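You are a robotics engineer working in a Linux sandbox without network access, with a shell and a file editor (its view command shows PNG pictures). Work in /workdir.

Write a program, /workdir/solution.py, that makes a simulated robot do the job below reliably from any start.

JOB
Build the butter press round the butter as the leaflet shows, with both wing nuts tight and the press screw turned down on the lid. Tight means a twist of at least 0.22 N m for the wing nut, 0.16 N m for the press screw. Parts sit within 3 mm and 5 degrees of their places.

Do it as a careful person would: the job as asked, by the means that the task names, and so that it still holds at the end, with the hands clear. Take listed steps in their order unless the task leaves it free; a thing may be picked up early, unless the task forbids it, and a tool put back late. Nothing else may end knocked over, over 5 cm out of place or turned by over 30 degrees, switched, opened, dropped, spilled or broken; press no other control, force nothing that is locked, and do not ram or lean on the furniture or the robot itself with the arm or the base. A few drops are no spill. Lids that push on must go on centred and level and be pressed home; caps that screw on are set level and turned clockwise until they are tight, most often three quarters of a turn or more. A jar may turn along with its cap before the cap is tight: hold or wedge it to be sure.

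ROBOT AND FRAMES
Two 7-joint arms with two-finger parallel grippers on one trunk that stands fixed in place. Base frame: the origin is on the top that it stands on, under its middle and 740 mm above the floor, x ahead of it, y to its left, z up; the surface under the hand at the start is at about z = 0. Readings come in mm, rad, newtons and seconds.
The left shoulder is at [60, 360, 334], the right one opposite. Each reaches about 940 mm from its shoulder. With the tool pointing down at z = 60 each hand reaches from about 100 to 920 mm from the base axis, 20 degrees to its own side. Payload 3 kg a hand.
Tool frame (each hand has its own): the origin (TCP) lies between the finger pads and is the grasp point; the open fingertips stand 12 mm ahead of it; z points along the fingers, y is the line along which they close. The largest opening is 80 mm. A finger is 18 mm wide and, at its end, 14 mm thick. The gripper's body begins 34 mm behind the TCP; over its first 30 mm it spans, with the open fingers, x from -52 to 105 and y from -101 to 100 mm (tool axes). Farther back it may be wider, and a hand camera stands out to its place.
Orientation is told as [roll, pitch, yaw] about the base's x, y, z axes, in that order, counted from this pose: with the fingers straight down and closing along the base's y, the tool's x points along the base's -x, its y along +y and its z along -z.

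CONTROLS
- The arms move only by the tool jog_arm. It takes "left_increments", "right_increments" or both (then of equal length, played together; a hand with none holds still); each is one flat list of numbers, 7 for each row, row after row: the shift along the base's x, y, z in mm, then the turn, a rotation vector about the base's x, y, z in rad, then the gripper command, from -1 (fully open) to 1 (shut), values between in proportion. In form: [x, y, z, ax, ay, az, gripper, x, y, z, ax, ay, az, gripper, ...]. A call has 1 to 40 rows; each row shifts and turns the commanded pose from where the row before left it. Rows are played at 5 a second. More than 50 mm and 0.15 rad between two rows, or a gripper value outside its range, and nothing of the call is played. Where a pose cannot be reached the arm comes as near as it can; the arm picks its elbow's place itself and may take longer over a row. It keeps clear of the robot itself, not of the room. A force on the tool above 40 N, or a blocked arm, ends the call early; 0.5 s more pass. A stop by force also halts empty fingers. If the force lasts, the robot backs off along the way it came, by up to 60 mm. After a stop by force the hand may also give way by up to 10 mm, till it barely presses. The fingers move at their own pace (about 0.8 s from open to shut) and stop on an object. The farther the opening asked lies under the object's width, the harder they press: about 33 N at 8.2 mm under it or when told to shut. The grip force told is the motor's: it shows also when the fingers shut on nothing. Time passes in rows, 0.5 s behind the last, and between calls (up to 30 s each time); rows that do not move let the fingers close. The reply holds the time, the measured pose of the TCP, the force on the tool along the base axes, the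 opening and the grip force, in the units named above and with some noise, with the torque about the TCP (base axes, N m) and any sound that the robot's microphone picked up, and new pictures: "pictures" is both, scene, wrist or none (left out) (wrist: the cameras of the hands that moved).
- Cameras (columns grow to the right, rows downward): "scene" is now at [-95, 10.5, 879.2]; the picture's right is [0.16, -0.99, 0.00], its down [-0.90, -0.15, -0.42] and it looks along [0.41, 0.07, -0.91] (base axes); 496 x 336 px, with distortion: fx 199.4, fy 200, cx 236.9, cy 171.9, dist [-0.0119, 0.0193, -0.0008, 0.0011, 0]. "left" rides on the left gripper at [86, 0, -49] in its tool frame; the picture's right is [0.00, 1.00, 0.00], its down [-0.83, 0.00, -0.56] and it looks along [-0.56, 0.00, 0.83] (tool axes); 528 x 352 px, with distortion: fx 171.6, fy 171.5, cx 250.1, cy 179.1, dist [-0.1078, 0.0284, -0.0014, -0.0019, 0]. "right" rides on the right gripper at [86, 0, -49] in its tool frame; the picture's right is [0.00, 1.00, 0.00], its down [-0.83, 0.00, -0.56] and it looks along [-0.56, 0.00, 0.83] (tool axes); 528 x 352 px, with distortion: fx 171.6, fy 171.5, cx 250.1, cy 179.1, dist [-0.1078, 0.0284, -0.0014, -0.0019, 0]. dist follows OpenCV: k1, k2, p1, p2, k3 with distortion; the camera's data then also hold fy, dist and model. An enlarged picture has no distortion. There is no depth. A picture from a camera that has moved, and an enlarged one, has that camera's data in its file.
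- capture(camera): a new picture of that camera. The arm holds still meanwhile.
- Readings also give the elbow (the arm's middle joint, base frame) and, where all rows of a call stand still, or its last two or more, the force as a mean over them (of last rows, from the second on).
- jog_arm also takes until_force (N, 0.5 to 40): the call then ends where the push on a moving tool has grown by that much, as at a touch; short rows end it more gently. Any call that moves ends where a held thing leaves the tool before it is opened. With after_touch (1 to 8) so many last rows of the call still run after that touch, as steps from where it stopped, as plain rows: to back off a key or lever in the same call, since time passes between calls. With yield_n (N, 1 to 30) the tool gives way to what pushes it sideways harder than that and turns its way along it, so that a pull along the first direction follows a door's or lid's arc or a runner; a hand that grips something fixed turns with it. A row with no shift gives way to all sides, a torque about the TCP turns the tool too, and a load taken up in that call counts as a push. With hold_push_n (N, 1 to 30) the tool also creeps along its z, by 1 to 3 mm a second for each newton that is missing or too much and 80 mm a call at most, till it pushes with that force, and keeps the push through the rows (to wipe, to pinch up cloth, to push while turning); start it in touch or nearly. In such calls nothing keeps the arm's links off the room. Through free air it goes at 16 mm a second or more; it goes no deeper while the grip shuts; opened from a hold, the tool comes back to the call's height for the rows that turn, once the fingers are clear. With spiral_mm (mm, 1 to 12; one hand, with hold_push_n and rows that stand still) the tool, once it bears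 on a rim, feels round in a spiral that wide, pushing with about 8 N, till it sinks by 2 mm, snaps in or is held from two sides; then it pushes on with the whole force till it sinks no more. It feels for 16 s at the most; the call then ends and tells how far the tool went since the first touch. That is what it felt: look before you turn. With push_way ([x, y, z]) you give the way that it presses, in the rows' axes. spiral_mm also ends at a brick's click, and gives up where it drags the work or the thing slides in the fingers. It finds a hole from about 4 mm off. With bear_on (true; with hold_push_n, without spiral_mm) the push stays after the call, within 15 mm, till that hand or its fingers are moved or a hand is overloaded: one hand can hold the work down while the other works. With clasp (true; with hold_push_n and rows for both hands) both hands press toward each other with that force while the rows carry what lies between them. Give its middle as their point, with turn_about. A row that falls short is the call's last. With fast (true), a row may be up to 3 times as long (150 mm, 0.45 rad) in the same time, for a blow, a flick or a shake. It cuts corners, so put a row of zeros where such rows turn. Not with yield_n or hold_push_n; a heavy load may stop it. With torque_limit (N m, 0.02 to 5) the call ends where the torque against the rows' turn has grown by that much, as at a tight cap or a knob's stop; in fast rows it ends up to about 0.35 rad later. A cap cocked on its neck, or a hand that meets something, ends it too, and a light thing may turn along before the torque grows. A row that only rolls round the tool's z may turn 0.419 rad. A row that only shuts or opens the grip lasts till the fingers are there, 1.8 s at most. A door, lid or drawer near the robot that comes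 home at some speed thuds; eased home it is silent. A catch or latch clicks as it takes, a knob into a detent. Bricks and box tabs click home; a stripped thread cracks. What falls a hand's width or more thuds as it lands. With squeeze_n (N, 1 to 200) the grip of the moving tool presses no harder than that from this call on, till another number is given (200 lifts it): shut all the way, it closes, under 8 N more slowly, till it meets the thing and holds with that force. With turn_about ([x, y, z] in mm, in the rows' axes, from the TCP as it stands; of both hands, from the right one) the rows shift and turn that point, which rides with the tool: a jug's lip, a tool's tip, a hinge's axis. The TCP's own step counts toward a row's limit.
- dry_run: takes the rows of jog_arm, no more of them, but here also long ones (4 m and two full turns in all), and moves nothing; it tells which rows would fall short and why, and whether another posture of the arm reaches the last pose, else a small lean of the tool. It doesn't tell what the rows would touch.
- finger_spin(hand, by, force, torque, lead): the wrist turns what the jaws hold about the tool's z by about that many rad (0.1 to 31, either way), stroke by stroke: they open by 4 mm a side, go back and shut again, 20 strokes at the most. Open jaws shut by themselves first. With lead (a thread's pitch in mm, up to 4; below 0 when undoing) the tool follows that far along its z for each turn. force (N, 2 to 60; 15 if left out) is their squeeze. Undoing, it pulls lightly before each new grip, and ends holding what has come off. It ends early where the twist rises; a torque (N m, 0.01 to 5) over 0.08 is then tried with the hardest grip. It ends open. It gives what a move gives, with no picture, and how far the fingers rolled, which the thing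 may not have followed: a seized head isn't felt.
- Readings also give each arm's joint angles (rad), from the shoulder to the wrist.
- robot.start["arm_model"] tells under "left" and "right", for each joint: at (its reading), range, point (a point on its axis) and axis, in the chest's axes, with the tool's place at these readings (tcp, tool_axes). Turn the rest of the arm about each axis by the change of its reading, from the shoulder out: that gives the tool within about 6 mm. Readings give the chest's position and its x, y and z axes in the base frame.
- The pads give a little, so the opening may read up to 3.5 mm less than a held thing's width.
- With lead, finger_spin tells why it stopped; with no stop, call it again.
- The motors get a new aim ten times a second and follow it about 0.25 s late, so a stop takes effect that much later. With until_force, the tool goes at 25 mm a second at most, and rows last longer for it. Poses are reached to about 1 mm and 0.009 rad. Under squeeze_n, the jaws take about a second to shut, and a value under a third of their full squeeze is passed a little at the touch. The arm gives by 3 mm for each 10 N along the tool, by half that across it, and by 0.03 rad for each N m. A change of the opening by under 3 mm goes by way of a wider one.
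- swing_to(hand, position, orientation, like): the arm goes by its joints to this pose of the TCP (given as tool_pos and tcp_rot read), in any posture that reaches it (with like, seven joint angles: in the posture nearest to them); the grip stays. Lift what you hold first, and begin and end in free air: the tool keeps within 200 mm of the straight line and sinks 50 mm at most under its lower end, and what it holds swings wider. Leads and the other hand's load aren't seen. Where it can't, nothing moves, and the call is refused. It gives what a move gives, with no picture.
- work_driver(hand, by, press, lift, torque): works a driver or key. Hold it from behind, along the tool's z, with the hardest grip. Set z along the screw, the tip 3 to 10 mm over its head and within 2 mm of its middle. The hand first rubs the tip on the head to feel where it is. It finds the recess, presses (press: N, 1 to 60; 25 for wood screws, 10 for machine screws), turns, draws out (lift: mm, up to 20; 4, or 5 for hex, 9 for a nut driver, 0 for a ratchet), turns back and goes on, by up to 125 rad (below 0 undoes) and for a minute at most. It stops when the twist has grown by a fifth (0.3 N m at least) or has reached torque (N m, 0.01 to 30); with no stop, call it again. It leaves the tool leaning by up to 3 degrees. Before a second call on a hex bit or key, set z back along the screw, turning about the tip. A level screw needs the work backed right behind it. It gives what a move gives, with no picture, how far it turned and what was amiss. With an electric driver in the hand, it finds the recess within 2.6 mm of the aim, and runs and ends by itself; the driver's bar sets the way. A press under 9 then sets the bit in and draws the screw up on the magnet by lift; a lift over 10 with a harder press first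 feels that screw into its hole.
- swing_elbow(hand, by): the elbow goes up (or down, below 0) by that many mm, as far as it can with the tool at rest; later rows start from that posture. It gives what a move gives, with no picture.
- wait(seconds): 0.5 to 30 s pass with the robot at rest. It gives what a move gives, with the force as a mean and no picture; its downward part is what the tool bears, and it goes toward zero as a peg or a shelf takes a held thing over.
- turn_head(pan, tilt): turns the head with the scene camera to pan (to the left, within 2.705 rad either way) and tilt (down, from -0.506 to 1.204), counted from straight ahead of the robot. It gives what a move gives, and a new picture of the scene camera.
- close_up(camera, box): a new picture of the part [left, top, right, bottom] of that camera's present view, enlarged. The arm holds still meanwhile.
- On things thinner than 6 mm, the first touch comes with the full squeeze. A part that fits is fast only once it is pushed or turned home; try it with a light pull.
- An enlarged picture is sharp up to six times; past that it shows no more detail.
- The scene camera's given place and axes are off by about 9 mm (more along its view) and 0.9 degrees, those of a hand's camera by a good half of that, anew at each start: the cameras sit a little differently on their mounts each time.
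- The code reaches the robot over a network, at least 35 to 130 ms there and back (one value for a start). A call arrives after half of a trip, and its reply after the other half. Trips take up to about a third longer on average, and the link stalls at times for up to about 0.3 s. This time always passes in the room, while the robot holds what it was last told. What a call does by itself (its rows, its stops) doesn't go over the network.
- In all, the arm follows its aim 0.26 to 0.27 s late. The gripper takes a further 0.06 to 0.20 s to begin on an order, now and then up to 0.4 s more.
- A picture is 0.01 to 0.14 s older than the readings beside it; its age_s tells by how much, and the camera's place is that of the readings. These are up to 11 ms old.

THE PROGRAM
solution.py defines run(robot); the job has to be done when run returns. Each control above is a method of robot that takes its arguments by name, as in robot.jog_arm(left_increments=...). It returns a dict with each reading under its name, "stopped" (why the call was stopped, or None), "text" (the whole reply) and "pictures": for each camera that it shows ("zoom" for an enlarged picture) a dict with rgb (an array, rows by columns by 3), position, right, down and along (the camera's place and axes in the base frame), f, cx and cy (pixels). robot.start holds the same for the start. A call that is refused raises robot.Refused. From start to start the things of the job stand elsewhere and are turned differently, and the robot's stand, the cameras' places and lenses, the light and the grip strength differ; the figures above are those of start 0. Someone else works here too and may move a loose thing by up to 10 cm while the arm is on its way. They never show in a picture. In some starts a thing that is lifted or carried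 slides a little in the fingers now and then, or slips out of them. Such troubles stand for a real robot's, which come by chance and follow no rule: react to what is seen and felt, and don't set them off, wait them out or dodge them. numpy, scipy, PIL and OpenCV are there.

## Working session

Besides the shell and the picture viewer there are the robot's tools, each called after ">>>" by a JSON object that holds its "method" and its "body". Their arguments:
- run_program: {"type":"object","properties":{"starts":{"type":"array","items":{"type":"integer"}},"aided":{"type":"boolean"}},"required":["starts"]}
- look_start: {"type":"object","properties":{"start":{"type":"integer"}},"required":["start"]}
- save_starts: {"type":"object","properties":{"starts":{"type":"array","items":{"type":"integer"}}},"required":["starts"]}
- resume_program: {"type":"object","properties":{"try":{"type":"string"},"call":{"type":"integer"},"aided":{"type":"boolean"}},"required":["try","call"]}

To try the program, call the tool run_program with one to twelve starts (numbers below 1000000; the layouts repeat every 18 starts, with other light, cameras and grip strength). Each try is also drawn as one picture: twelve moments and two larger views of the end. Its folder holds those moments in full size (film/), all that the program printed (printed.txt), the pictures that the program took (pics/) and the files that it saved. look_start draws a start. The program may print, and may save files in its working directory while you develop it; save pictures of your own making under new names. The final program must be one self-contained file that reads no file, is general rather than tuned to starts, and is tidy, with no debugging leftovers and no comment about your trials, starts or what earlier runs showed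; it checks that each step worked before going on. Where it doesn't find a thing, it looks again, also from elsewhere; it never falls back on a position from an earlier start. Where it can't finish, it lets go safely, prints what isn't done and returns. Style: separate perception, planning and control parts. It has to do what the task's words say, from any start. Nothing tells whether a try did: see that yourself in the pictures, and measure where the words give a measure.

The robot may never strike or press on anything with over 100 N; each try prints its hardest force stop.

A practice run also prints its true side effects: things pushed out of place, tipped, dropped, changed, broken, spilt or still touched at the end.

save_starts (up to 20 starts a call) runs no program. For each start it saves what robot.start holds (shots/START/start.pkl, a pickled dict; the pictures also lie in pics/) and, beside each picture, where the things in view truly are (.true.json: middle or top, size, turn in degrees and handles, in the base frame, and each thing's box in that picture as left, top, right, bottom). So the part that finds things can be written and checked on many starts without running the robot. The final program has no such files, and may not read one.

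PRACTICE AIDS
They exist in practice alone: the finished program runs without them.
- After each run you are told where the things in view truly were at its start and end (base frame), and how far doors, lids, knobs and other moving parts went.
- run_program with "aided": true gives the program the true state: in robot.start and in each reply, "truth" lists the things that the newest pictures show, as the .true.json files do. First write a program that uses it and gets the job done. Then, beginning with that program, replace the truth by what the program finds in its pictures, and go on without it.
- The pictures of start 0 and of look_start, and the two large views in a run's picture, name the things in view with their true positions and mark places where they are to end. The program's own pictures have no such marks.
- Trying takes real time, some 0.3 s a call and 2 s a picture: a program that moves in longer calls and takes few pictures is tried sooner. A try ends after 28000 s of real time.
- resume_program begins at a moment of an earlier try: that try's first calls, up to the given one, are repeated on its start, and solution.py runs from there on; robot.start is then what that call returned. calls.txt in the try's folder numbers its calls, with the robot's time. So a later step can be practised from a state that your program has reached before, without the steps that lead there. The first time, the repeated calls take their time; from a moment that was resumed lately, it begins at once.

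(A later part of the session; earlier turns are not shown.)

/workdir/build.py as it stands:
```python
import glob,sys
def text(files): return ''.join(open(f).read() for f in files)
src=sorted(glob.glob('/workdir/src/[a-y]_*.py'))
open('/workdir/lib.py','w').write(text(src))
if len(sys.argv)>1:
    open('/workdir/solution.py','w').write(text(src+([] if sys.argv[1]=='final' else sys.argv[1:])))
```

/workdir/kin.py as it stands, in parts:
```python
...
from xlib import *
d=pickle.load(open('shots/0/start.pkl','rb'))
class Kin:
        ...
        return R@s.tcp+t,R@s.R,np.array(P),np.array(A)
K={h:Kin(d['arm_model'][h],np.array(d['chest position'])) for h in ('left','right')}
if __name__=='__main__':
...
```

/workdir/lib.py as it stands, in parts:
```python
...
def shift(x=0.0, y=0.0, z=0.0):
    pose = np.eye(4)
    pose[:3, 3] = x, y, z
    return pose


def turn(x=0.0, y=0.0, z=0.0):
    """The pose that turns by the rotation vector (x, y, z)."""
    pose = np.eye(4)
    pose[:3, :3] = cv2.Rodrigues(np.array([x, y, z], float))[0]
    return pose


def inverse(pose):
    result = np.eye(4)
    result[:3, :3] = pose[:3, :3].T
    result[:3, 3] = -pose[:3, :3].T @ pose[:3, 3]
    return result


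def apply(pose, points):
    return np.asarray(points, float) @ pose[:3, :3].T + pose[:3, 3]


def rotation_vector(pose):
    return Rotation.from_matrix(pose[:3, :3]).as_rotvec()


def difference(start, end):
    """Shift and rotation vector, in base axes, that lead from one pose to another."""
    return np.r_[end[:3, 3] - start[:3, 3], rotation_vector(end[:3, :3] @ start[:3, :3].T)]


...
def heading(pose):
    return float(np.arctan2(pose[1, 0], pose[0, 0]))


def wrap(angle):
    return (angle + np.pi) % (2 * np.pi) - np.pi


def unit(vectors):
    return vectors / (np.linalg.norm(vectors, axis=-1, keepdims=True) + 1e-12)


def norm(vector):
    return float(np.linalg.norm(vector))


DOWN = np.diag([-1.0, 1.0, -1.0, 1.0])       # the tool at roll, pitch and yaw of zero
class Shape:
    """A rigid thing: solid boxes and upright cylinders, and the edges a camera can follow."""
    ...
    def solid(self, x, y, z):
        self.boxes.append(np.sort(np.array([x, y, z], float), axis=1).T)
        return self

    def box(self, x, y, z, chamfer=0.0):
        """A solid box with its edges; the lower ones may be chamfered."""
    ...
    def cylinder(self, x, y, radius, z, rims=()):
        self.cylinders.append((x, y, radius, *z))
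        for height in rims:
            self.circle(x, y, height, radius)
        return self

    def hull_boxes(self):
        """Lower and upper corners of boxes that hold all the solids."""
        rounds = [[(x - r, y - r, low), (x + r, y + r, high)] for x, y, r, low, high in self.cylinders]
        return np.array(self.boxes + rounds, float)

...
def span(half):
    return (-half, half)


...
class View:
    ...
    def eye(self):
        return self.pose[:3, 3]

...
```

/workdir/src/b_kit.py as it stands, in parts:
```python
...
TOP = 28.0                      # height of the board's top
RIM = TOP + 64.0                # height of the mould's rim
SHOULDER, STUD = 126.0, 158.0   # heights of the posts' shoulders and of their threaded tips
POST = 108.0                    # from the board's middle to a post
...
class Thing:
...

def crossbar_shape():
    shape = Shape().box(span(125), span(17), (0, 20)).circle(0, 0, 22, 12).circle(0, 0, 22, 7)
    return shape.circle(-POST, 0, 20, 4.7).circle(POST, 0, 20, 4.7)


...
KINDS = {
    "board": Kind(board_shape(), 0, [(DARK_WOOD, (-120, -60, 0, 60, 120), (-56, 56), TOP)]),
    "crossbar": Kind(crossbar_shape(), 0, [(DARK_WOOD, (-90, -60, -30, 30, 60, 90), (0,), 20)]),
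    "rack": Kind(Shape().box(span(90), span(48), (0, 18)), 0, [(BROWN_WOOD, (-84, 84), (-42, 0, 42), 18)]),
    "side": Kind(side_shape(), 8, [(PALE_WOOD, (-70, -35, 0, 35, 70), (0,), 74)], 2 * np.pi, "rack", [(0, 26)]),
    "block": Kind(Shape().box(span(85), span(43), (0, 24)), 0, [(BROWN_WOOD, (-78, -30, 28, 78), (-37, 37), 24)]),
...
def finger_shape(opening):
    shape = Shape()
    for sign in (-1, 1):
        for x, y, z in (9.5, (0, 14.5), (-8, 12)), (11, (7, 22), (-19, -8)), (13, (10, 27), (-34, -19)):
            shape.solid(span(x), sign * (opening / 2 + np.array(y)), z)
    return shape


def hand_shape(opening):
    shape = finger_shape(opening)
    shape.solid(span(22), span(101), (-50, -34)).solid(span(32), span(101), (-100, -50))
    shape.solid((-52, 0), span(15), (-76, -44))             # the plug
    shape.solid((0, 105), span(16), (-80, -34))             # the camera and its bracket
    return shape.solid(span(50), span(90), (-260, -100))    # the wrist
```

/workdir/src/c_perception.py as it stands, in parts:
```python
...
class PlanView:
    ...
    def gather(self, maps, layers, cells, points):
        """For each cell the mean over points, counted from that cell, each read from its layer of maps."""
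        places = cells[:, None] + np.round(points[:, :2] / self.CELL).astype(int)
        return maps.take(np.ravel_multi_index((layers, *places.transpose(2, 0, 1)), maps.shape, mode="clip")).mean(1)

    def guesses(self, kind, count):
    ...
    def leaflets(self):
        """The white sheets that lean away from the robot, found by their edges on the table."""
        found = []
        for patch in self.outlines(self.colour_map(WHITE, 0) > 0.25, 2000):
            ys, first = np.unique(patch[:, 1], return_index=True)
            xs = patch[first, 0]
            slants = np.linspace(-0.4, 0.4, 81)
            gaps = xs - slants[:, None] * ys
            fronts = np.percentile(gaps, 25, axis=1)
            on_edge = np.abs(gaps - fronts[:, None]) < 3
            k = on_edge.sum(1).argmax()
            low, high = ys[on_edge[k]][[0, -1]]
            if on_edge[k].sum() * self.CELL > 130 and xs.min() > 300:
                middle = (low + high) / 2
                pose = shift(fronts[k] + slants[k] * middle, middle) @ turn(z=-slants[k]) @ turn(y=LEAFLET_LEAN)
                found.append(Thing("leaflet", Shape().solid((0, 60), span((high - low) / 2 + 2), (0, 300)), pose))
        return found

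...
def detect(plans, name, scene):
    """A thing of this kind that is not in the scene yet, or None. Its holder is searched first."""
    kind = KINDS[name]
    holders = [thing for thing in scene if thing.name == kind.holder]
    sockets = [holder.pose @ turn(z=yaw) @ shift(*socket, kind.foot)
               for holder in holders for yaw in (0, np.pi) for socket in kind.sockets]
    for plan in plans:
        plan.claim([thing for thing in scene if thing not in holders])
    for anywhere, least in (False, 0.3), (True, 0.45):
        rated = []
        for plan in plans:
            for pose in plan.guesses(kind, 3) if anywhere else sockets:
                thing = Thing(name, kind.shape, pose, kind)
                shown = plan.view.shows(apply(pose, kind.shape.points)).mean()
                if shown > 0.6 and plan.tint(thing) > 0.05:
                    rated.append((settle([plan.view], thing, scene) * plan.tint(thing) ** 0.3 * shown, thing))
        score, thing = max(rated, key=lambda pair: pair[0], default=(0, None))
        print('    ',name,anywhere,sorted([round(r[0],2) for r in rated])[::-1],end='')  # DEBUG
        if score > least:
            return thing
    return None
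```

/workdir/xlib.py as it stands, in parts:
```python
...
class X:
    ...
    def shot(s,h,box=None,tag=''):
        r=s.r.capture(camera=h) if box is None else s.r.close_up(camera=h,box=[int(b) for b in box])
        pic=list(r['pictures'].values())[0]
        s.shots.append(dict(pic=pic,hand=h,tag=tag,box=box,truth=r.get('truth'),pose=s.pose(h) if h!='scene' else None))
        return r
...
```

View /workdir/tmp/a.png

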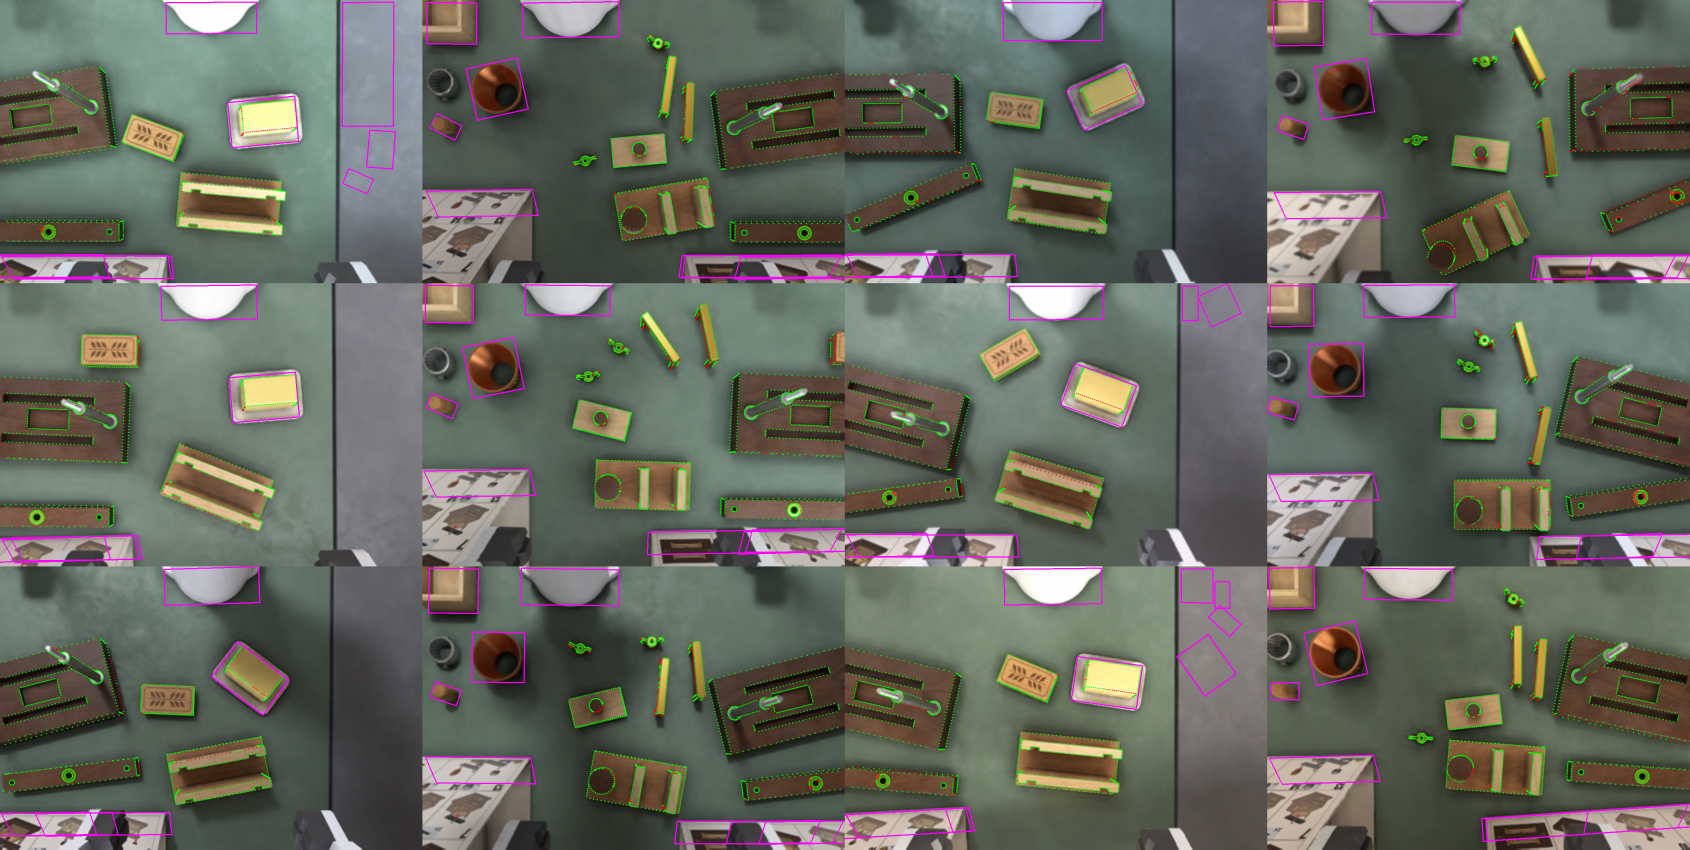

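```bash
cd /workdir && python - <<'E'
s=open('src/c_perception.py').read()
s=s.replace('''        places = cells[:, None] + np.round(points[:, :2] / self.CELL).astype(int)
        return maps.take(np.ravel_multi_index((layers, *places.transpose(2, 0, 1)), maps.shape, mode="clip")).mean(1)
''','''        strides = [maps.shape[2], 1]
        offsets = layers * maps[0].size + np.round(points[:, :2] / self.CELL).astype(int) @ strides
        return maps.take(offsets[:, None] + cells @ strides, mode="clip").mean(0)
''')
s=s.replace("""        print('    ',name,anywhere,sorted([round(r[0],2) for r in rated])[::-1],end='')  # DEBUG
""","""        note('detect', name, anywhere, sorted([r[0] for r in rated])[::-1][:4])  # DEBUG
""")
s=s.replace("shift(fronts[k] + slants[k] * middle, middle)","shift(fronts[k] + slants[k] * middle - 3, middle)")
open('src/c_perception.py','w').write(s)
import pickle,numpy as np
d=pickle.load(open('shots/0/start.pkl','rb'))
for h in('left','right'): print(h,d['arm_model'][h])
print(d.keys()); print({k:v for k,v in d['pictures']['left'].items() if k!='rgb'})
E
cat runs/005_start0/calls.txt | sed -n '1,12p' | cut -c1-200; cat runs/006_start1/printed.txt | cut -c1-250; cat e3.py
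```

```text
left {'at': [0.074, -0.02496, 0.05201, 2.06141, 0.0014, 1.10514, 0.12514], 'range': [[-2.86234, 2.86234], [-1.72788, 1.72788], [-2.86234, 2.86234], [0.10472, 3.03687], [-2.86234, 2.86234], [-0.57596, 3.12414], [-3.64774, 2.07694]], 'point': [[60.0, 360.0, 0.0], [60.0, 360.0, 0.0], [52.2, 360.6, 315.9], [134.0, 350.2, 318.0], [511.1, 302.6, 219.3], [511.1, 302.6, 219.3], [598.5, 291.6, 112.3]], 'axis': [[0.0, 0.0, -1.0], [0.0739, 0.9973, 0.0], [0.0248, -0.0018, -0.9997], [0.1256, 0.9921, 0.0013], [-0.8865, 0.1116, 0.449], [0.1249, 0.9922, 0.0001], [0.0, -0.0001, 1.0]], 'slides': [False, False, False, False, False, False, False], 'tcp': [598.5, 291.6, 12.3], 'tool_axes': [[-1.0, 0.0001, 0.0], [0.0001, 1.0, 0.0001], [0.0, 0.0001, -1.0]]}
right {'at': [0.19059, 0.06964, 0.08622, 2.04745, -0.00698, 1.02468, 0.2803], 'range': [[-2.86234, 2.86234], [-1.72788, 1.72788], [-2.86234, 2.86234], [0.10472, 3.03687], [-2.86234, 2.86234], [-0.57596, 3.12414], [-3.64774, 2.07694]], 'point': [[60.0, -360.0, 0.0], [60.0, -360.0, 0.0], [81.6, -355.8, 315.3], [160.8, -333.3, 309.5], [517.4, -231.2, 180.6], [517.4, -231.2, 180.6], [602.0, -206.8, 73.6]], 'axis': [[0.0, 0.0, 1.0], [-0.1895, 0.9819, 0.0], [0.0683, 0.0132, 0.9976], [-0.2732, 0.9619, 0.006], [0.8212, 0.2365, -0.5194], [-0.2768, 0.9609, 0.0], [0.0001, 0.0, -1.0]], 'slides': [False, False, False, False, False, False, False], 'tcp': [602.0, -206.8, -26.4], 'tool_axes': [[-1.0, -0.0001, -0.0001], [-0.0001, 1.0, 0.0], [0.0001, 0.0, -1.0]]}
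dict_keys(['stopped', 'text', 'clock', 'left_tool_pos', 'left_tcp_rot', 'left_force', 'left_ft_torque', 'left_grip_width', 'left_gripper_force', 'left_joint angles', 'left_elbow', 'right_tool_pos', 'right_tcp_rot', 'right_force', 'right_ft_torque', 'right_grip_width', 'right_gripper_force', 'right_joint angles', 'right_elbow', 'chest position', 'chest axes', 'head pan, tilt', 'pictures', 'arm_model'])
{'position': array([512.2, 291.8, 394.9]), 'right': array([ 1.1e-03,  1.0e+00, -4.0e-04]), 'down': array([ 8.270e-01, -7.000e-04,  5.621e-01]), 'along': array([ 0.5621, -0.001 , -0.827 ]), 'f': 171.6, 'cx': 250.1, 'cy': 179.1, 'fy': 171.5, 'dist': array([-0.1078,  0.0284, -0.0014, -0.0019,  0.    ]), 'model': 'radial', 'age_s': 0.029}
1 1.8 s jog_arm
2 3.8 s jog_arm
3 3.8 s dry_run
4 3.9 s dry_run
5 4.0 s dry_run
6 5.9 s jog_arm
7 6.9 s jog_arm
8 7.0 s close_up
9 7.0 s close_up
10 7.1 s close_up
11 7.2 s close_up
12 7.3 s close_up
[0.03, -0.122, -0.035, 2.122, -0.003, 1.737, -0.002] [0.264, -0.084, -0.03, 2.077, 0.133, 1.726, 0.216]
right go [452.   60.  345.8] err [ 1.42  1.1  -0.27] [-0.0044  0.006  -0.0016] q [0.522, 0.328, 0.215, 1.585, 0.262, 1.621, 0.703] F [0.6, -0.6, -0.6] t 5.5
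right go [294.1  58.  255.2] err [ 0.62 -0.85 -0.11] [-0.     0.     0.007] q [0.682, 0.15, 0.443, 2.058, -0.185, 1.389, -0.199] F [0.2, 0.3, -0.1] t 9.1
right go [222.7  67.4 243. ] err [-1.69  1.56  0.12] [-0.0056 -0.0045 -0.0038] q [0.693, -0.157, 0.506, 2.475, 0.164, 0.817, 1.382] F [0.5, -0.4, -0.4] t 13.0
right go [452.   60.  345.8] err [ 1.22  2.3  -2.17] [ 0.0044  0.001  -0.0024] q [0.478, 0.326, 0.267, 1.595, 0.251, 1.604, 0.709] F [0.2, 0.5, -0.5] t 15.8
right go [ 443.7 -240.   351.2] err [-0.67 -3.5   2.43] [ 0.     0.001 -0.003] q [0.185, -0.086, 0.04, 2.08, 0.131, 1.73, 0.208] F [-0.3, 0.4, 0.7] t 18.1
left go [452.   60.  345.8] err [-0.98  1.6   1.93] [ 0.0097 -0.001  -0.0013] q [0.3, 0.089, 0.257, 1.888, 0.229, 1.602, 0.518] F [0.3, -0.5, -0.3] t 20.3
left go [294.1  34.  255.2] err [ 0.22 -1.95 -2.91] [-0.0013  0.0016 -0.0041] q [0.529, -0.093, 0.489, 2.342, -0.129, 1.3, -0.337] F [-0.2, 0.1, -0.1] t 23.9
left go [222.7  24.6 243. ] err [ 0.71 -0.06  1.02] [-0.0028  0.0023  0.0051] q [0.496, -0.483, 0.627, 2.719, 0.431, 0.883, 1.082] F [0.4, 0.1, -1.0] t 27.8
left go [452.   60.  345.8] err [ 0.42  1.1  -2.37] [-0.0026 -0.001  -0.0006] q [0.274, 0.093, 0.281, 1.897, 0.232, 1.585, 0.511] F [-0.5, -0.4, 0.8] t 31.4
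left go [443.7 360.  351.2] err [ 1.53 -0.8   0.13] [ 0.0033 -0.005   0.0018] q [0.005, -0.119, -0.002, 2.121, 0.0, 1.731, 0.005] F [-0.2, 0.5, -0.4] t 34.3
def run(robot):
    x=X(robot); T=robot.start['truth']
    def th(n): return [t for t in T if t['name']==n]
    h='right'; o='left'
    x.go(h,[380,-200,330],R0); x.go(o,[400,330,330],R0)
    qh=x.last['right_joint angles']
    for rows in ([0,0,-100,0,0,0,-1],[0,0,-100,0,0,0,-1, -220,-40,-210,0,0,0,-1, 300,0,200,0,0,1,-1],[0,0,0,0,0,-3,-1]):
        r=robot.dry_run(right_increments=rows); print({k:v for k,v in r.items() if k!='truth'})
    for i,j in ((-130,60),(-130,130),(-40,60),(-40,130)):
        pass
    x.view(h,[565,30,85],260,0,-.4); still(x,h); x.zoom(h,1.5,'leaf')
    v=x.shots[-1]['pic']
    for c in ((150,110),(215,110),(280,110),(215,180),(280,180),(150,180)): x.zoom(h,3.8,'leaf',c)
    x.go(h,[380,-200,330],R0)
    S=np.array([360,0,300.])
    x.view(o,S+[0,0,-20],250,-1.57,-1.1); still(x,o)
    for n,i,z,w,dy,zoom in (('brass clamp',0,34,13,-90,3),('pressing lid',0,30,24,0,3),('short mould end',0,66,13,90,3),('press screw',0,74,42,0,3),('wing nut',0,14,42,90,5)):
        t=th(n)[i]; c=np.array(t['centre']); c[2]=z
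        R=yawR(t['yaw']+dy+(90 if n=='pressing lid' else 0))
        grip(x,h,w+22)
        x.go(h,[c[0],c[1],290],R); x.go(h,c+[0,0,40],R); x.go(h,c,R,step=10,until_force=5)
        grip(x,h,0); print(n,x.last['right_grip_width'],x.last['right_gripper_force'],x.last['right_force'])
        c,R=x.pose(h)
        x.go(h,c+[0,0,30],R,step=8); x.go(h,[c[0],c[1],290],R); r=still(x,h,4); print(r['right_force'],r['right_ft_torque'])
        x.zoom(h,2,n+' held',(250,240))
        for a,roll in ((0,0),(1.5,0),(0.8,.5)):
            x.go(h,S,Rx(roll)@Rz(a)@R0); still(x,h); x.zoom(o,zoom*1.3,n,(250,179)); x.shots[-1]['other']=x.pose(h)
        x.go(h,[c[0],c[1],290],R); x.go(h,c+[0,0,25],R);x.go(h,c+[0,0,25],R); x.go(h,c+[0,0,-2],R,step=5,until_force=5)
        grip(x,h,w+22); x.go(h,[c[0],c[1],290],R)
        x.go(h,[380,-200,330],R0)
        r=x.upd(robot.swing_to(hand=h,position=[380,-200,330],orientation=[0,0,0],like=qh)); print(r['text'][:80],r['right_joint angles'],qh)
        x.save()
    # plate
    x.go(o,[450,400,400],R0)
    t=th('pattern plate')[0]; c=np.array(t['centre']); c[2]=22; R=Rz(np.radians(t['yaw']+180))@R0
    grip(x,h,75); x.go(h,S,R); x.go(h,[c[0],c[1],290],R); x.go(h,c+[0,0,40],R); x.go(h,c,R,step=10,until_force=5)
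    grip(x,h,0); print(x.last['right_grip_width']); x.go(h,c+[0,0,30],R,step=8); x.go(h,[c[0],c[1],290],R); x.go(h,S,R0)
    x.zoom(h,2,'plate held',(250,240))
    x.view(o,S+[0,0,-20],250,-1.57,-1.1)
    for a,roll in ((0,0),(1.5,0),(0.8,.5)):
        x.go(h,S,Rx(roll)@Rz(a)@R0); still(x,h); x.zoom(o,3.5,'plate',(250,179)); x.shots[-1]['other']=x.pose(h)
    x.save()
    # seat the plate to learn the heights
    x.go(o,[450,400,400],R0)
    R=Rz(np.radians(80.5))@R0
    x.go(h,[291,64.6,250],R)
    x.save()
```

```bash
cd /workdir && cat > src/d_planning.py <<'E'


# ======================================================================================
# Planning
# ======================================================================================

LOOK_HEIGHT = 70.0      # the hand looks at a part from this far above its grasp
HOVER_HEIGHT = 9.0      # and at the seat with the part this far above all that it could touch
ROW = 40.0, 0.13        # the longest shift and turn of one row
TRUNK = Thing("trunk", Shape().cylinder(0, 0, 45, (0, 900))
              .cylinder(60, 360, 65, (0, 420)).cylinder(60, -360, 65, (0, 420)))


@dataclass(eq=False)
class Step:
    """One step of the leaflet: where its parts go on the board, and how they may be held."""
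    name: str
    seats: list
    entry: float            # how far over its seat the part comes clear
    width: float            # its thickness between the pads
    floor: float            # the height on it down to which the fingertips may reach
    headings: tuple         # of the hand; at zero the fingers close along the part's y
    offsets: tuple = (0,)
    tilts: tuple = (0,)
    squeeze: float = 200
    push: float = 12
    torque: float = 0       # what a threaded part is tightened to

    def grasps(self):
        """Tool poses in the part's frame, each with a cost that favours the upright and central ones."""
        for yaw, offset, tilt in itertools.product(self.headings, self.offsets, self.tilts):
            height = self.floor + 12 * np.cos(tilt) + 9.5 * np.sin(tilt)
            cost = abs(offset - 8 * tilt) / 12 + tilt * (20 if self.torque else 3)
            yield cost, turn(z=yaw) @ shift(offset, 0, height) @ turn(y=tilt) @ DOWN

    def alike(self, seat):
        """The poses in which the part fills a seat equally well."""
        period = np.pi / 4 if self.torque else KINDS[self.name].period
        return [seat @ turn(z=yaw) for yaw in np.arange(0, 6.2, period)]


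ALONG, ACROSS, AROUND = (0, np.pi), span(np.pi / 2), tuple(np.arange(12) * np.pi / 6)
TILTS = 0, 0.15, 0.3, 0.45, 0.6
STEPS = {step.name: step for step in [
    Step("plate", [shift(z=TOP - 8)], 8, 53, 9.5, ALONG, (-10, 0, 10, 20), TILTS, push=8),
    Step("butter", [shift(z=TOP + 10)], 2, 48, 14, ALONG, (-10, 0, 10), TILTS, squeeze=14, push=3),
    Step("side", [shift(0, -34.5, TOP - 10), shift(0, 34.5, TOP - 10) @ turn(z=np.pi)], 60, 14, 62,
         ALONG, (0,), TILTS[:4]),
    Step("end", [shift(x, 0, TOP) for x in span(56.5)], 64, 13, 52, ACROSS, (0, 5, 10, 15, 20), TILTS[2:]),
    Step("clamp", [shift(x, 0, RIM - 29) for x in span(70.5)], 29, 13, 29.8, ACROSS, (15, 20, 25, 30, 35), TILTS),
    Step("lid", [shift(z=RIM - 14)], 14, 24, 16, AROUND, (0,), TILTS[:3], push=6),
    Step("crossbar", [shift(z=SHOULDER)], 32, 34, 3, ALONG, (0,), TILTS[:3]),
    Step("nut", [shift(x, 0, SHOULDER + 20) for x in span(POST)], 12, 17, 1.5, ALONG, (0,), TILTS[:4],
         push=4, torque=0.36),
    Step("screw", [shift(z=RIM + 20)], 36, 40.5, 53, AROUND, push=4, torque=0.27),
]}


def raised(pose, height):
    return shift(z=height) @ pose


def camera_over(target, distance, yaw, pitch, camera):
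    """The tool pose from which a hand's camera, whose pose in the tool is given, looks at a point."""
    pose = turn(z=yaw) @ turn(y=pitch) @ DOWN
    return shift(*(target - apply(pose @ camera, [0, 0, distance]))) @ pose


def path(start, end, extra_turns=0, row=ROW, eased=True):
    """Row by row from one tool pose to another; the heading changes the short way, plus whole turns."""
    headings = [np.arctan2(-pose[0, 1], pose[1, 1]) for pose in (start, end)]
    spin = wrap(headings[1] - headings[0]) + 2 * np.pi * extra_turns
    lean = rotation_vector(inverse(turn(z=spin) @ start) @ end)
    way = end[:3, 3] - start[:3, 3]
    length = max(norm(way) / row[0], (np.hypot(spin, norm(lean)) + abs(lean[2])) / row[1], 1e-3)
    shares = np.linspace(0, 1, int(np.ceil(length * (1.57 if eased else 1))) + 1)[1:]
    poses = []
    for share in (1 - np.cos(np.pi * shares)) / 2 if eased else shares:
        poses.append(turn(z=share * spin) @ start @ turn(*share * lean))
        poses[-1][:3, 3] = start[:3, 3] + share * way
    return poses


class Obstacles:
    """Things as oriented boxes, to measure how far something keeps from them."""

    def __init__(self, things):
        boxes = [thing.shape.hull_boxes() for thing in things]
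        self.centres = np.vstack([apply(thing.pose, box.mean(1)) for thing, box in zip(things, boxes)])
        self.halves = np.vstack([(box[:, 1] - box[:, 0]) / 2 for box in boxes])
        self.axes = np.vstack([[thing.pose[:3, :3].T] * len(box) for thing, box in zip(things, boxes)])

    def clearance(self, shape, pose):
        """A lower bound on the gap, by separating axes; below zero they overlap."""
        boxes, own = shape.hull_boxes(), pose[:3, :3].T
        crossed = np.cross(own[None, :, None], self.axes[:, None]).reshape(-1, 9, 3)
        ways = unit(np.concatenate([np.broadcast_to(own, self.axes.shape), self.axes, crossed], axis=1))
        apart = np.abs(ways @ apply(pose, boxes.mean(1)).T - ways @ self.centres[:, :, None])
        apart -= np.abs(ways @ own.T) @ (boxes[:, 1] - boxes[:, 0]).T / 2
        apart -= np.abs(ways @ self.axes.transpose(0, 2, 1)) @ self.halves[:, :, None]
        return float(np.where(np.abs(ways).sum(2, keepdims=True) > 0.5, apart, -np.inf).max(1).min())


@dataclass
class Route:
    """Tool poses row by row, the joint angles at their end, and the least room that the joints had."""
    poses: list
    joints: np.ndarray
    room: float = np.inf


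class Arm:
    """The kinematics of one arm."""

    ROOM = 0.1          # how far, in rad, planned moves keep from the joints' ends
    STRAIGHT = 0.6      # joint 4 with the arm as good as stretched

    def __init__(self, model, chest):
        self.rest, self.limits = np.array(model["at"]), np.array(model["range"], float)
        self.limits[3, 0] = self.STRAIGHT
        self.points, self.axes = np.array(model["point"]) + chest, unit(np.array(model["axis"]))
        self.tool = shift(*np.add(model["tcp"], chest))
        self.tool[:3, :3] = Rotation.from_matrix(np.transpose(model["tool_axes"])).as_matrix()

    def forward(self, joints):
        """The tool's pose, and its Jacobian."""
        turns = Rotation.from_rotvec(self.axes * (joints - self.rest)[:, None]).as_matrix()
        pose, points, axes = np.eye(4), np.zeros((7, 3)), np.zeros((7, 3))
        for k, link in enumerate(np.tile(np.eye(4), (7, 1, 1))):
            points[k], axes[k] = apply(pose, self.points[k]), pose[:3, :3] @ self.axes[k]
            link[:3, :3], link[:3, 3] = turns[k], self.points[k] - turns[k] @ self.points[k]
            pose = pose @ link
        pose = pose @ self.tool
        return pose, np.c_[np.cross(axes, pose[:3, 3] - points), axes].T

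    def follow(self, route, poses):
        """The route carried on through these poses."""
        joints, room, weights = route.joints, route.room, np.array([1, 1, 1, 300, 300, 300])
        for target in poses + poses[-1:]:
            pose, jacobian = self.forward(joints)
            jacobian = jacobian * weights[:, None]
            error = difference(pose, target) * weights
            joints = joints + jacobian.T @ np.linalg.solve(jacobian @ jacobian.T + 25 * np.eye(6), error)
            room = min(room, (joints - self.limits[:, 0]).min(), (self.limits[:, 1] - joints).min())
            if room < 0:
                break
        return Route(route.poses + poses, joints, room if norm(error) < 15 else min(room, -1))

    def through(self, route, waypoints):
        """The route carried on through waypoints, turning whichever way round the wrist can."""
        for end in waypoints:
            start, options = route.poses[-1], []
            if np.abs(difference(start, end) / [1, 1, 1, 0.01, 0.01, 0.01]).max() < 0.01:
                continue
            options.append(self.follow(route, path(start, end)))
            wrist = options[0].joints[6] - self.limits[6].mean()
            if abs(wrist) > np.ptp(self.limits[6]) / 2 - 2 * self.ROOM:
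                options.append(self.follow(route, path(start, end, -np.sign(wrist * self.axes[6, 2]))))
            route = max(options, key=lambda option: option.room)
        return route

    def transit(self, route, end, loads, obstacles, room=ROOM):
        """The route carried on to a pose: up, across at the lowest height that is clear, and down.

        loads are the shapes that move, each with its pose in the tool's frame. None if there is no way.
        """
        start = route.poses[-1]
        lowest = max(start[2, 3], end[2, 3])
        for detour, level in itertools.product((False, True), np.arange(lowest, max(lowest, 340) + 1, 20)):
            over = [raised(pose, level - pose[2, 3]) for pose in (start, end)]
            if detour:
                over[1:1] = [shift(380, 0, level) @ shift(*-pose[:3, 3]) @ pose for pose in (start, end)]
            if not all(is_clear(path(a, b, row=(60, 0.6), eased=False), loads, obstacles) for a, b in zip(over, over[1:])):
                continue
            climb = self.through(route, over[:1])
            across = self.through(climb, over[1:])
            if across.room < room and level > lowest + 150:
                return None
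            if across.room >= room and is_clear(across.poses[len(climb.poses) - 1::2], loads, obstacles):
                whole = self.through(across, [end])
                return whole if whole.room >= room else None
        return None


def is_clear(poses, loads, obstacles, gap=14):
    return all(obstacles.clearance(shape, pose @ place) > gap for pose in poses for shape, place in loads)


@dataclass
class Plan:
    """Which hand takes which part how, and to which pose."""
    cost: float
    hand: "Hand"
    part: Thing
    grasp: np.ndarray       # the tool in the part's frame
    goal: np.ndarray        # the part in the base frame
    route: Route = None


def grasp_cost(step, tool, opening, obstacles):
    """What it costs that the hand comes near other things in this pose."""
    gap = obstacles.clearance(hand_shape(step.width + opening), tool)
    fingers = obstacles.clearance(finger_shape(step.width + opening), tool)
    body = obstacles.clearance(HAND_BODY, tool)
    return np.inf if fingers < 0.3 or body < 2.5 else (max(14 - body, 0) / 4) ** 2 + max(3 - gap, 0) / 3


def plan_moves(step, parts, goals, hands, scene, entry):
    """Ways to bring one of the parts to one of the goals, the best first."""
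    ideas = []
    for part in parts:
        others = Obstacles([thing for thing in scene if thing is not part])
        for cost, grasp in step.grasps():
            cost += grasp_cost(step, part.pose @ grasp, APPROACH_GAP, others)
            for goal in goals if cost < np.inf else []:
                total = cost + grasp_cost(step, goal @ grasp, RELEASE_GAP, others)
                total += abs(wrap(heading(goal) - heading(part.pose))) / 6
                ideas += [Plan(total + hand.reluctance(part.pose), hand, part, grasp, goal) for hand in hands]
    for plan in sorted((idea for idea in ideas if idea.cost < np.inf), key=lambda idea: idea.cost):
        arm, pick, place = plan.hand.arm, plan.part.pose @ plan.grasp, plan.goal @ plan.grasp
        here = Route([plan.hand.aim], plan.hand.joints)
        if min(arm.through(here, [raised(pose, 60), pose]).room for pose in (pick, place)) < 0:
            continue
        hand = [(hand_shape(step.width + APPROACH_GAP), shift())]
        route = arm.transit(here, raised(pick, LOOK_HEIGHT), hand, Obstacles(scene))
        others = Obstacles([thing for thing in scene if thing is not plan.part])
        load = hand + [(plan.part.shape, inverse(plan.grasp))]
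        route = route and arm.transit(arm.through(route, [pick]), raised(place, entry + HOVER_HEIGHT), load, others)
        route = route and arm.through(route, [place])
        if route and step.torque:
            route = arm.follow(route, stroke(place, plan.goal[:3, 3], -np.pi - 0.2))
        if route and route.room >= arm.ROOM:
            plan.route = route
            yield plan


def stroke(start, axis, angle, drop=0.0, row=0.13):
    """Row by row a turn about an upright axis through a point, sinking evenly by drop."""
    shares = np.linspace(0, 1, int(np.ceil(abs(angle) / row)) + 1)[1:]
    return [shift(*axis) @ shift(z=-share * drop) @ turn(z=share * angle) @ shift(*-axis) @ start for share in shares]
E
python - <<'E'
s=open('/workdir/src/b_kit.py').read()
i=s.index('def hand_shape')
s=s[:i]+'''HAND_BODY = (Shape().solid(span(22), span(101), (-50, -34)).solid(span(32), span(101), (-100, -50))
             .solid((-52, 0), span(15), (-76, -44))             # the plug
             .solid((0, 105), span(16), (-80, -34))             # the camera and its bracket
             .solid(span(50), span(90), (-260, -100)))          # the wrist


def hand_shape(opening):
    shape = finger_shape(opening)
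    shape.boxes += HAND_BODY.boxes
    return shape
'''
open('/workdir/src/b_kit.py','w').write(s)
s=open('/workdir/src/d_planning.py').read()
s=s.replace('''ROW = 40.0''','''APPROACH_GAP = 16.0     # how much wider than a part the fingers open to take it
RELEASE_GAP = 7.0       # and to let it go
ROW = 40.0''')
open('/workdir/src/d_planning.py','w').write(s)
E
cat > t2.py <<'E'
from dv import *
import sys,lib
np.set_printoptions(precision=1,suppress=True,linewidth=200)
class H:
    def __init__(s,side,st):
        s.side=side; s.arm=Arm(st['arm_model'][side],np.array(st['chest position'])); s.sg=1 if side=='left' else -1
        r=s.arm.through(Route([s.arm.tool],s.arm.rest),[shift(430,s.sg*480,360)@DOWN]); s.aim=r.poses[-1]; s.joints=r.joints
    def reluctance(s,p): return -s.sg*p[1,3]/300
for s in map(int,sys.argv[1:]):
    scene,_=pickle.load(open(f'tmp/scene{s}.pkl','rb')); st=pickle.load(open(f'shots/{s}/start.pkl','rb'))
    scene.append(TRUNK); hands=[H(h,st) for h in('left','right')]; B=scene[0]; built=[]
    print('start',s)
    for n,step in STEPS.items():
        seats=list(step.seats)
        while seats:
            t0=time.time()
            parts=[t for t in scene if t.name==n and t not in built]
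            if n=='crossbar': parts[0].pose=shift(420,-300,100)
            p=next(plan_moves(step,parts,[B.pose@g for x in seats for g in step.alike(x)],hands,scene,step.entry),None)
            if p is None: print('  ',n,'NONE',[t.pose[:2,3] for t in parts],round(time.time()-t0,1)); parts[0].pose=B.pose@seats.pop(); built.append(parts[0]); continue
            O=Obstacles([t for t in scene if t is not p.part])
            print('  ',n,p.part.pose[:2,3],p.hand.side,'cost %.1f'%p.cost,'g',p.grasp[:3,3],'tilt %.2f'%np.arccos(-p.grasp[2,2]),'body',*['%.1f'%O.clearance(HAND_BODY,x@p.grasp) for x in(p.part.pose,p.goal)],'room %.2f'%p.route.room,'rows',len(p.route.poses),'t',round(time.time()-t0,1))
            p.part.pose=p.goal; built.append(p.part)
            seats.pop(int(np.argmin([norm((B.pose@x-p.goal)[:3,3]) for x in seats])))
E
python - <<'E'
s=open('/workdir/build.py').read()
s=s.replace("open('/workdir/lib.py','w').write(text(src))","open('/workdir/lib.py','w').write(text(src)+'\\ndef note(*a): pass\\n')")
open('/workdir/build.py','w').write(s)
E
python build.py; export OMP_NUM_THREADS=1; (python t1.py 1 2 3 4 5 6 > tmp/o1 & python t1.py 7 8 12 13 16 17 > tmp/o2; wait; grep -E "BAD|NONE|^[0-9.]+$" tmp/o1 tmp/o2 | tr '\n' ' '); python t2.py 1 3
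```

```text
tmp/o1:13.8 tmp/o1:13.5 tmp/o1:12.9 tmp/o1:[ -0.3  -0.5 -14.7] BAD tmp/o1:13.0 tmp/o1:13.5 tmp/o1:13.4 tmp/o2:13.6 tmp/o2:13.5 tmp/o2:13.9 tmp/o2:13.0 tmp/o2:13.8 tmp/o2:13.5 start 1
   plate [327.8 256.1] right cost 3.1 g [10.   0.  22.8] tilt 0.15 body 14.8 11.3 room 0.45 rows 68 t 1.7
   butter [296.3 458.6] right cost 10.2 g [ 0.   0.  28.9] tilt 0.45 body 11.8 4.0 room 0.11 rows 131 t 5.6
   side [420.3 395.7] left cost -0.7 g [ 0.   0.  75.3] tilt 0.15 body 31.6 14.5 room 0.19 rows 65 t 0.4
   side [472.3 391.1] left cost -0.3 g [ 0.   0.  75.3] tilt 0.15 body 70.6 14.5 room 0.32 rows 76 t 0.2
   end [ 444.3 -122.3] right cost 2.6 g [ 0.  15.  67.3] tilt 0.60 body 16.2 12.0 room 0.54 rows 48 t 1.0
   end [ 455.1 -181. ] right cost 2.8 g [  0.  -15.   67.3] tilt 0.60 body 15.7 12.0 room 0.54 rows 49 t 0.4
   clamp [ 234.6 -176.9] right cost 3.2 g [  0.  -15.   45.1] tilt 0.60 body 14.5 12.0 room 0.19 rows 49 t 1.2
   clamp [ 280.6 -141.3] left cost 8.8 g [ 0.  35.  45.1] tilt 0.60 body 7.3 17.5 room 0.44 rows 123 t 0.8
   lid [ 347.3 -228.4] left cost 0.8 g [ 0.  0. 28.] tilt 0.00 body 31.2 16.5 room 0.28 rows 70 t 2.2
   crossbar [ 420. -300.] right cost -0.8 g [ 0.  0. 15.] tilt 0.00 body 42.8 17.0 room 0.21 rows 74 t 0.4
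   nut [ 149.1 -193.6] left cost 1.4 g [ 0.   0.  13.5] tilt 0.00 body 21.4 35.5 room 0.30 rows 96 t 3.1
   nut [ 366.5 -327.2] right cost 9.6 g [ 0.   0.  16.4] tilt 0.45 body 10.7 35.5 room 0.13 rows 133 t 13.4
   screw [ 464.5 -237.9] right cost -0.8 g [ 0.  0. 65.] tilt 0.00 body 67.0 43.0 room 0.37 rows 97 t 1.9
start 3
   plate [197.4 184.7] right cost 2.8 g [20.   0.  21.5] tilt 0.00 body 20.3 15.0 room 0.34 rows 61 t 1.2
   butter [277.  466.3] right cost 9.9 g [ 0.   0.  28.9] tilt 0.45 body 35.5 4.0 room 0.15 rows 135 t 5.3
   side [417.7 386.3] left cost -0.7 g [ 0.   0.  75.3] tilt 0.15 body 31.6 14.5 room 0.12 rows 56 t 0.4
   side [466.  367.2] left cost -0.2 g [ 0.   0.  75.3] tilt 0.15 body 75.7 14.5 room 0.37 rows 77 t 0.7
   end [ 451.3 -155. ] right cost 2.5 g [  0.  -15.   67.3] tilt 0.60 body 26.3 12.0 room 0.23 rows 74 t 1.1
   end [ 450.3 -214.7] right cost 2.5 g [  0.  -15.   67.3] tilt 0.60 body 13.2 12.0 room 0.54 rows 49 t 0.4
   clamp [ 189.4 -185.3] right cost 3.1 g [  0.  -15.   45.1] tilt 0.60 body 24.7 12.0 room 0.18 rows 53 t 1.2
   clamp [ 180.3 -101. ] right cost 3.7 g [  0.  -20.   44.7] tilt 0.45 body 14.0 11.0 room 0.23 rows 54 t 0.5
   lid [ 330.5 -290.1] right cost 0.5 g [ 0.   0.  30.3] tilt 0.30 body 15.0 31.0 room 0.10 rows 54 t 1.3
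   crossbar [ 420. -300.] right cost -0.7 g [ 0.  0. 15.] tilt 0.00 body 44.6 17.0 room 0.19 rows 45 t 0.2
   nut [ 197.3 -259.9] left cost 1.6 g [ 0.   0.  13.5] tilt 0.00 body 13.5 35.5 room 0.35 rows 98 t 4.9
   nut NONE [array([ 250.2, -315.3])] 23.1
   screw [ 447.6 -272.5] right cost -0.9 g [ 0.  0. 65.] tilt 0.00 body 65.3 43.0 room 0.29 rows 96 t 1.7
```

```bash
cd /workdir && cat > tmp/d.py <<'E'
import sys; sys.path.insert(0,'/workdir'); sys.argv=['x']
exec(open('/workdir/t2.py').read())
s=3
scene,_=pickle.load(open(f'tmp/scene{s}.pkl','rb')); st=pickle.load(open(f'shots/{s}/start.pkl','rb'))
scene.append(TRUNK); h=H('left',st); step=STEPS['nut']
n=[t for t in scene if t.name=='nut' and t.pose[1,3]<-300][0]
np.set_printoptions(precision=2)
for c,g in step.grasps():
    pick=n.pose@g
    gaps=sorted((round(Obstacles([t]).clearance(HAND_BODY,pick),1),t.name) for t in scene if t is not n)[:2]
    r=h.arm.through(Route([h.aim],h.joints),[raised(pick,60),pick]); print(c,gaps,r.room,r.joints)
print([(t.pose[:2,3],t.shape.boxes[0][1],heading(t.pose)) for t in scene if t.name=='clutter'])
E
python tmp/d.py
```

```text
0.0 [(13.1, 'clutter'), (13.5, 'lid')] 0.23369898310555692 [ 1.05  0.95  0.29  1.5  -0.35  0.74 -3.04]
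3.1 [(10.7, 'clutter'), (11.1, 'lid')] 0.2515647855138199 [ 0.95  0.93  0.37  1.63 -0.54  0.53 -2.92]
6.2 [(8.1, 'clutter'), (8.9, 'lid')] 0.26962024859365163 [ 0.86  0.94  0.42  1.7  -0.8   0.35 -2.72]
9.3 [(6.9, 'lid'), (8.1, 'clutter')] 0.2878254446602253 [ 0.82  0.96  0.41  1.72 -1.16  0.18 -2.42]
0.0 [(13.1, 'clutter'), (13.5, 'lid')] 0.23161058993339134 [ 0.94  0.99  0.44  1.49 -0.53  0.78  0.19]
3.1 [(14.1, 'lid'), (14.5, 'clutter')] 0.26546132220625784 [ 0.97  1.06  0.45  1.32 -0.49  1.03  0.15]
6.2 [(14.9, 'lid'), (16.0, 'clutter')] 0.29685081340887054 [ 1.03  1.17  0.45  1.07 -0.46  1.29  0.11]
9.3 [(15.7, 'lid'), (17.6, 'clutter')] -1 [ 1.16  1.4   0.43  0.6  -0.44  1.65  0.02]
[(array([100.29, 363.5 ]), array([ 31.78,  89.02, 100.  ]), 0.01666512375355054), (array([ 104., -356.]), array([ 28.,  80., 100.]), 0.0), (array([ 113., -579.]), array([ 45.,  35., 100.]), 1.5707963267948966), (array([ 231.65, -496.27]), array([ 49.03,  49.23, 100.  ]), 0.19739556394651797), (array([ 303.86, -593.34]), array([ 26.55,  14.86, 100.  ]), 1.1902899955148822)]
```

```bash
cd /workdir && cat >> tmp/d.py <<'E'
g=list(step.grasps())[4][1]; pick=n.pose@g; arm=h.arm
here=Route([h.aim],h.joints); hand=[(hand_shape(33),shift())]
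print(h.joints,[is_clear([raised(pick,z)],hand,Obstacles(scene)) for z in (70,100,200,340)])
r=arm.through(here,[raised(pick,360-pick[2,3])]); print(r.room,r.joints)
r=arm.transit(here,raised(pick,70),hand,Obstacles(scene)); print(r and (r.room,r.joints))
E
python tmp/d.py | tail -3
```

```text
[-0.14 -0.52 -0.16  2.51 -0.09  1.15 -0.24] [True, True, True, True]
0.3909432829762718 [ 0.8   0.58  0.7   1.3  -0.37  1.38  0.1 ]
(np.float64(0.3909432829762718), array([ 0.85,  0.88,  0.55,  1.54, -0.55,  0.88,  0.21]))
```

```bash
cd /workdir && cat >> tmp/d.py <<'E'
r=arm.through(r,[pick]); print(r.room,r.joints)
others=Obstacles([t for t in scene if t is not n]); B=scene[0]
for seat in step.seats:
  for goal in step.alike(seat)[:4]:
    place=B.pose@goal@g
    r2=arm.transit(r,raised(place,21),hand+[(n.shape,inverse(g))],others)
    r3=arm.through(r,[raised(pick,190),raised(place,40)])
    print(r2 and (r2.room,r2.joints),r3.room,r3.joints, arm.through(here,[raised(place,60),place]).room)
E
python tmp/d.py | tail -9
```

```text
0.3909432829762718 [ 0.89  1.01  0.49  1.49 -0.6   0.8   0.23]
(np.float64(0.3909432829762718), array([ 0.14,  0.  ,  0.84,  2.51, -0.  ,  0.63, -0.63])) 0.3909432829762718 [ 0.15 -0.06  0.83  2.5   0.07  0.68 -0.68] 0.26766364414753196
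(np.float64(0.3909432829762718), array([ 0.3 ,  0.  ,  0.68,  2.51, -0.  ,  0.63,  0.15])) 0.3909432829762718 [ 0.31 -0.05  0.67  2.5   0.05  0.68  0.12] 0.26845824677164476
(np.float64(0.3909432829762718), array([ 0.44,  0.  ,  0.54,  2.51, -0.  ,  0.63,  0.94])) 0.3909432829762718 [ 0.44 -0.05  0.54  2.5   0.04  0.68  0.91] 0.26976510211654237
(np.float64(0.35241079751500504), array([ 0.55,  0.  ,  0.42,  2.51, -0.  ,  0.63,  1.72])) 0.3744975104848578 [ 0.56 -0.05  0.42  2.5   0.03  0.68  1.7 ] 0.2482458789802997
None 0.08969351260843927 [ 0.21 -0.54  0.43  2.95  0.33  0.72 -1.28] 0.051074908875010205
None 0.0891281260916239 [ 0.22 -0.54  0.41  2.95  0.32  0.72 -0.49] 0.05279646633590174
None 0.08866616980607445 [ 0.23 -0.53  0.4   2.95  0.31  0.71  0.31] 0.057947079409583324
None 0.08804240592781376 [ 0.24 -0.53  0.38  2.95  0.29  0.71  1.1 ] 0.06675817304756837
```

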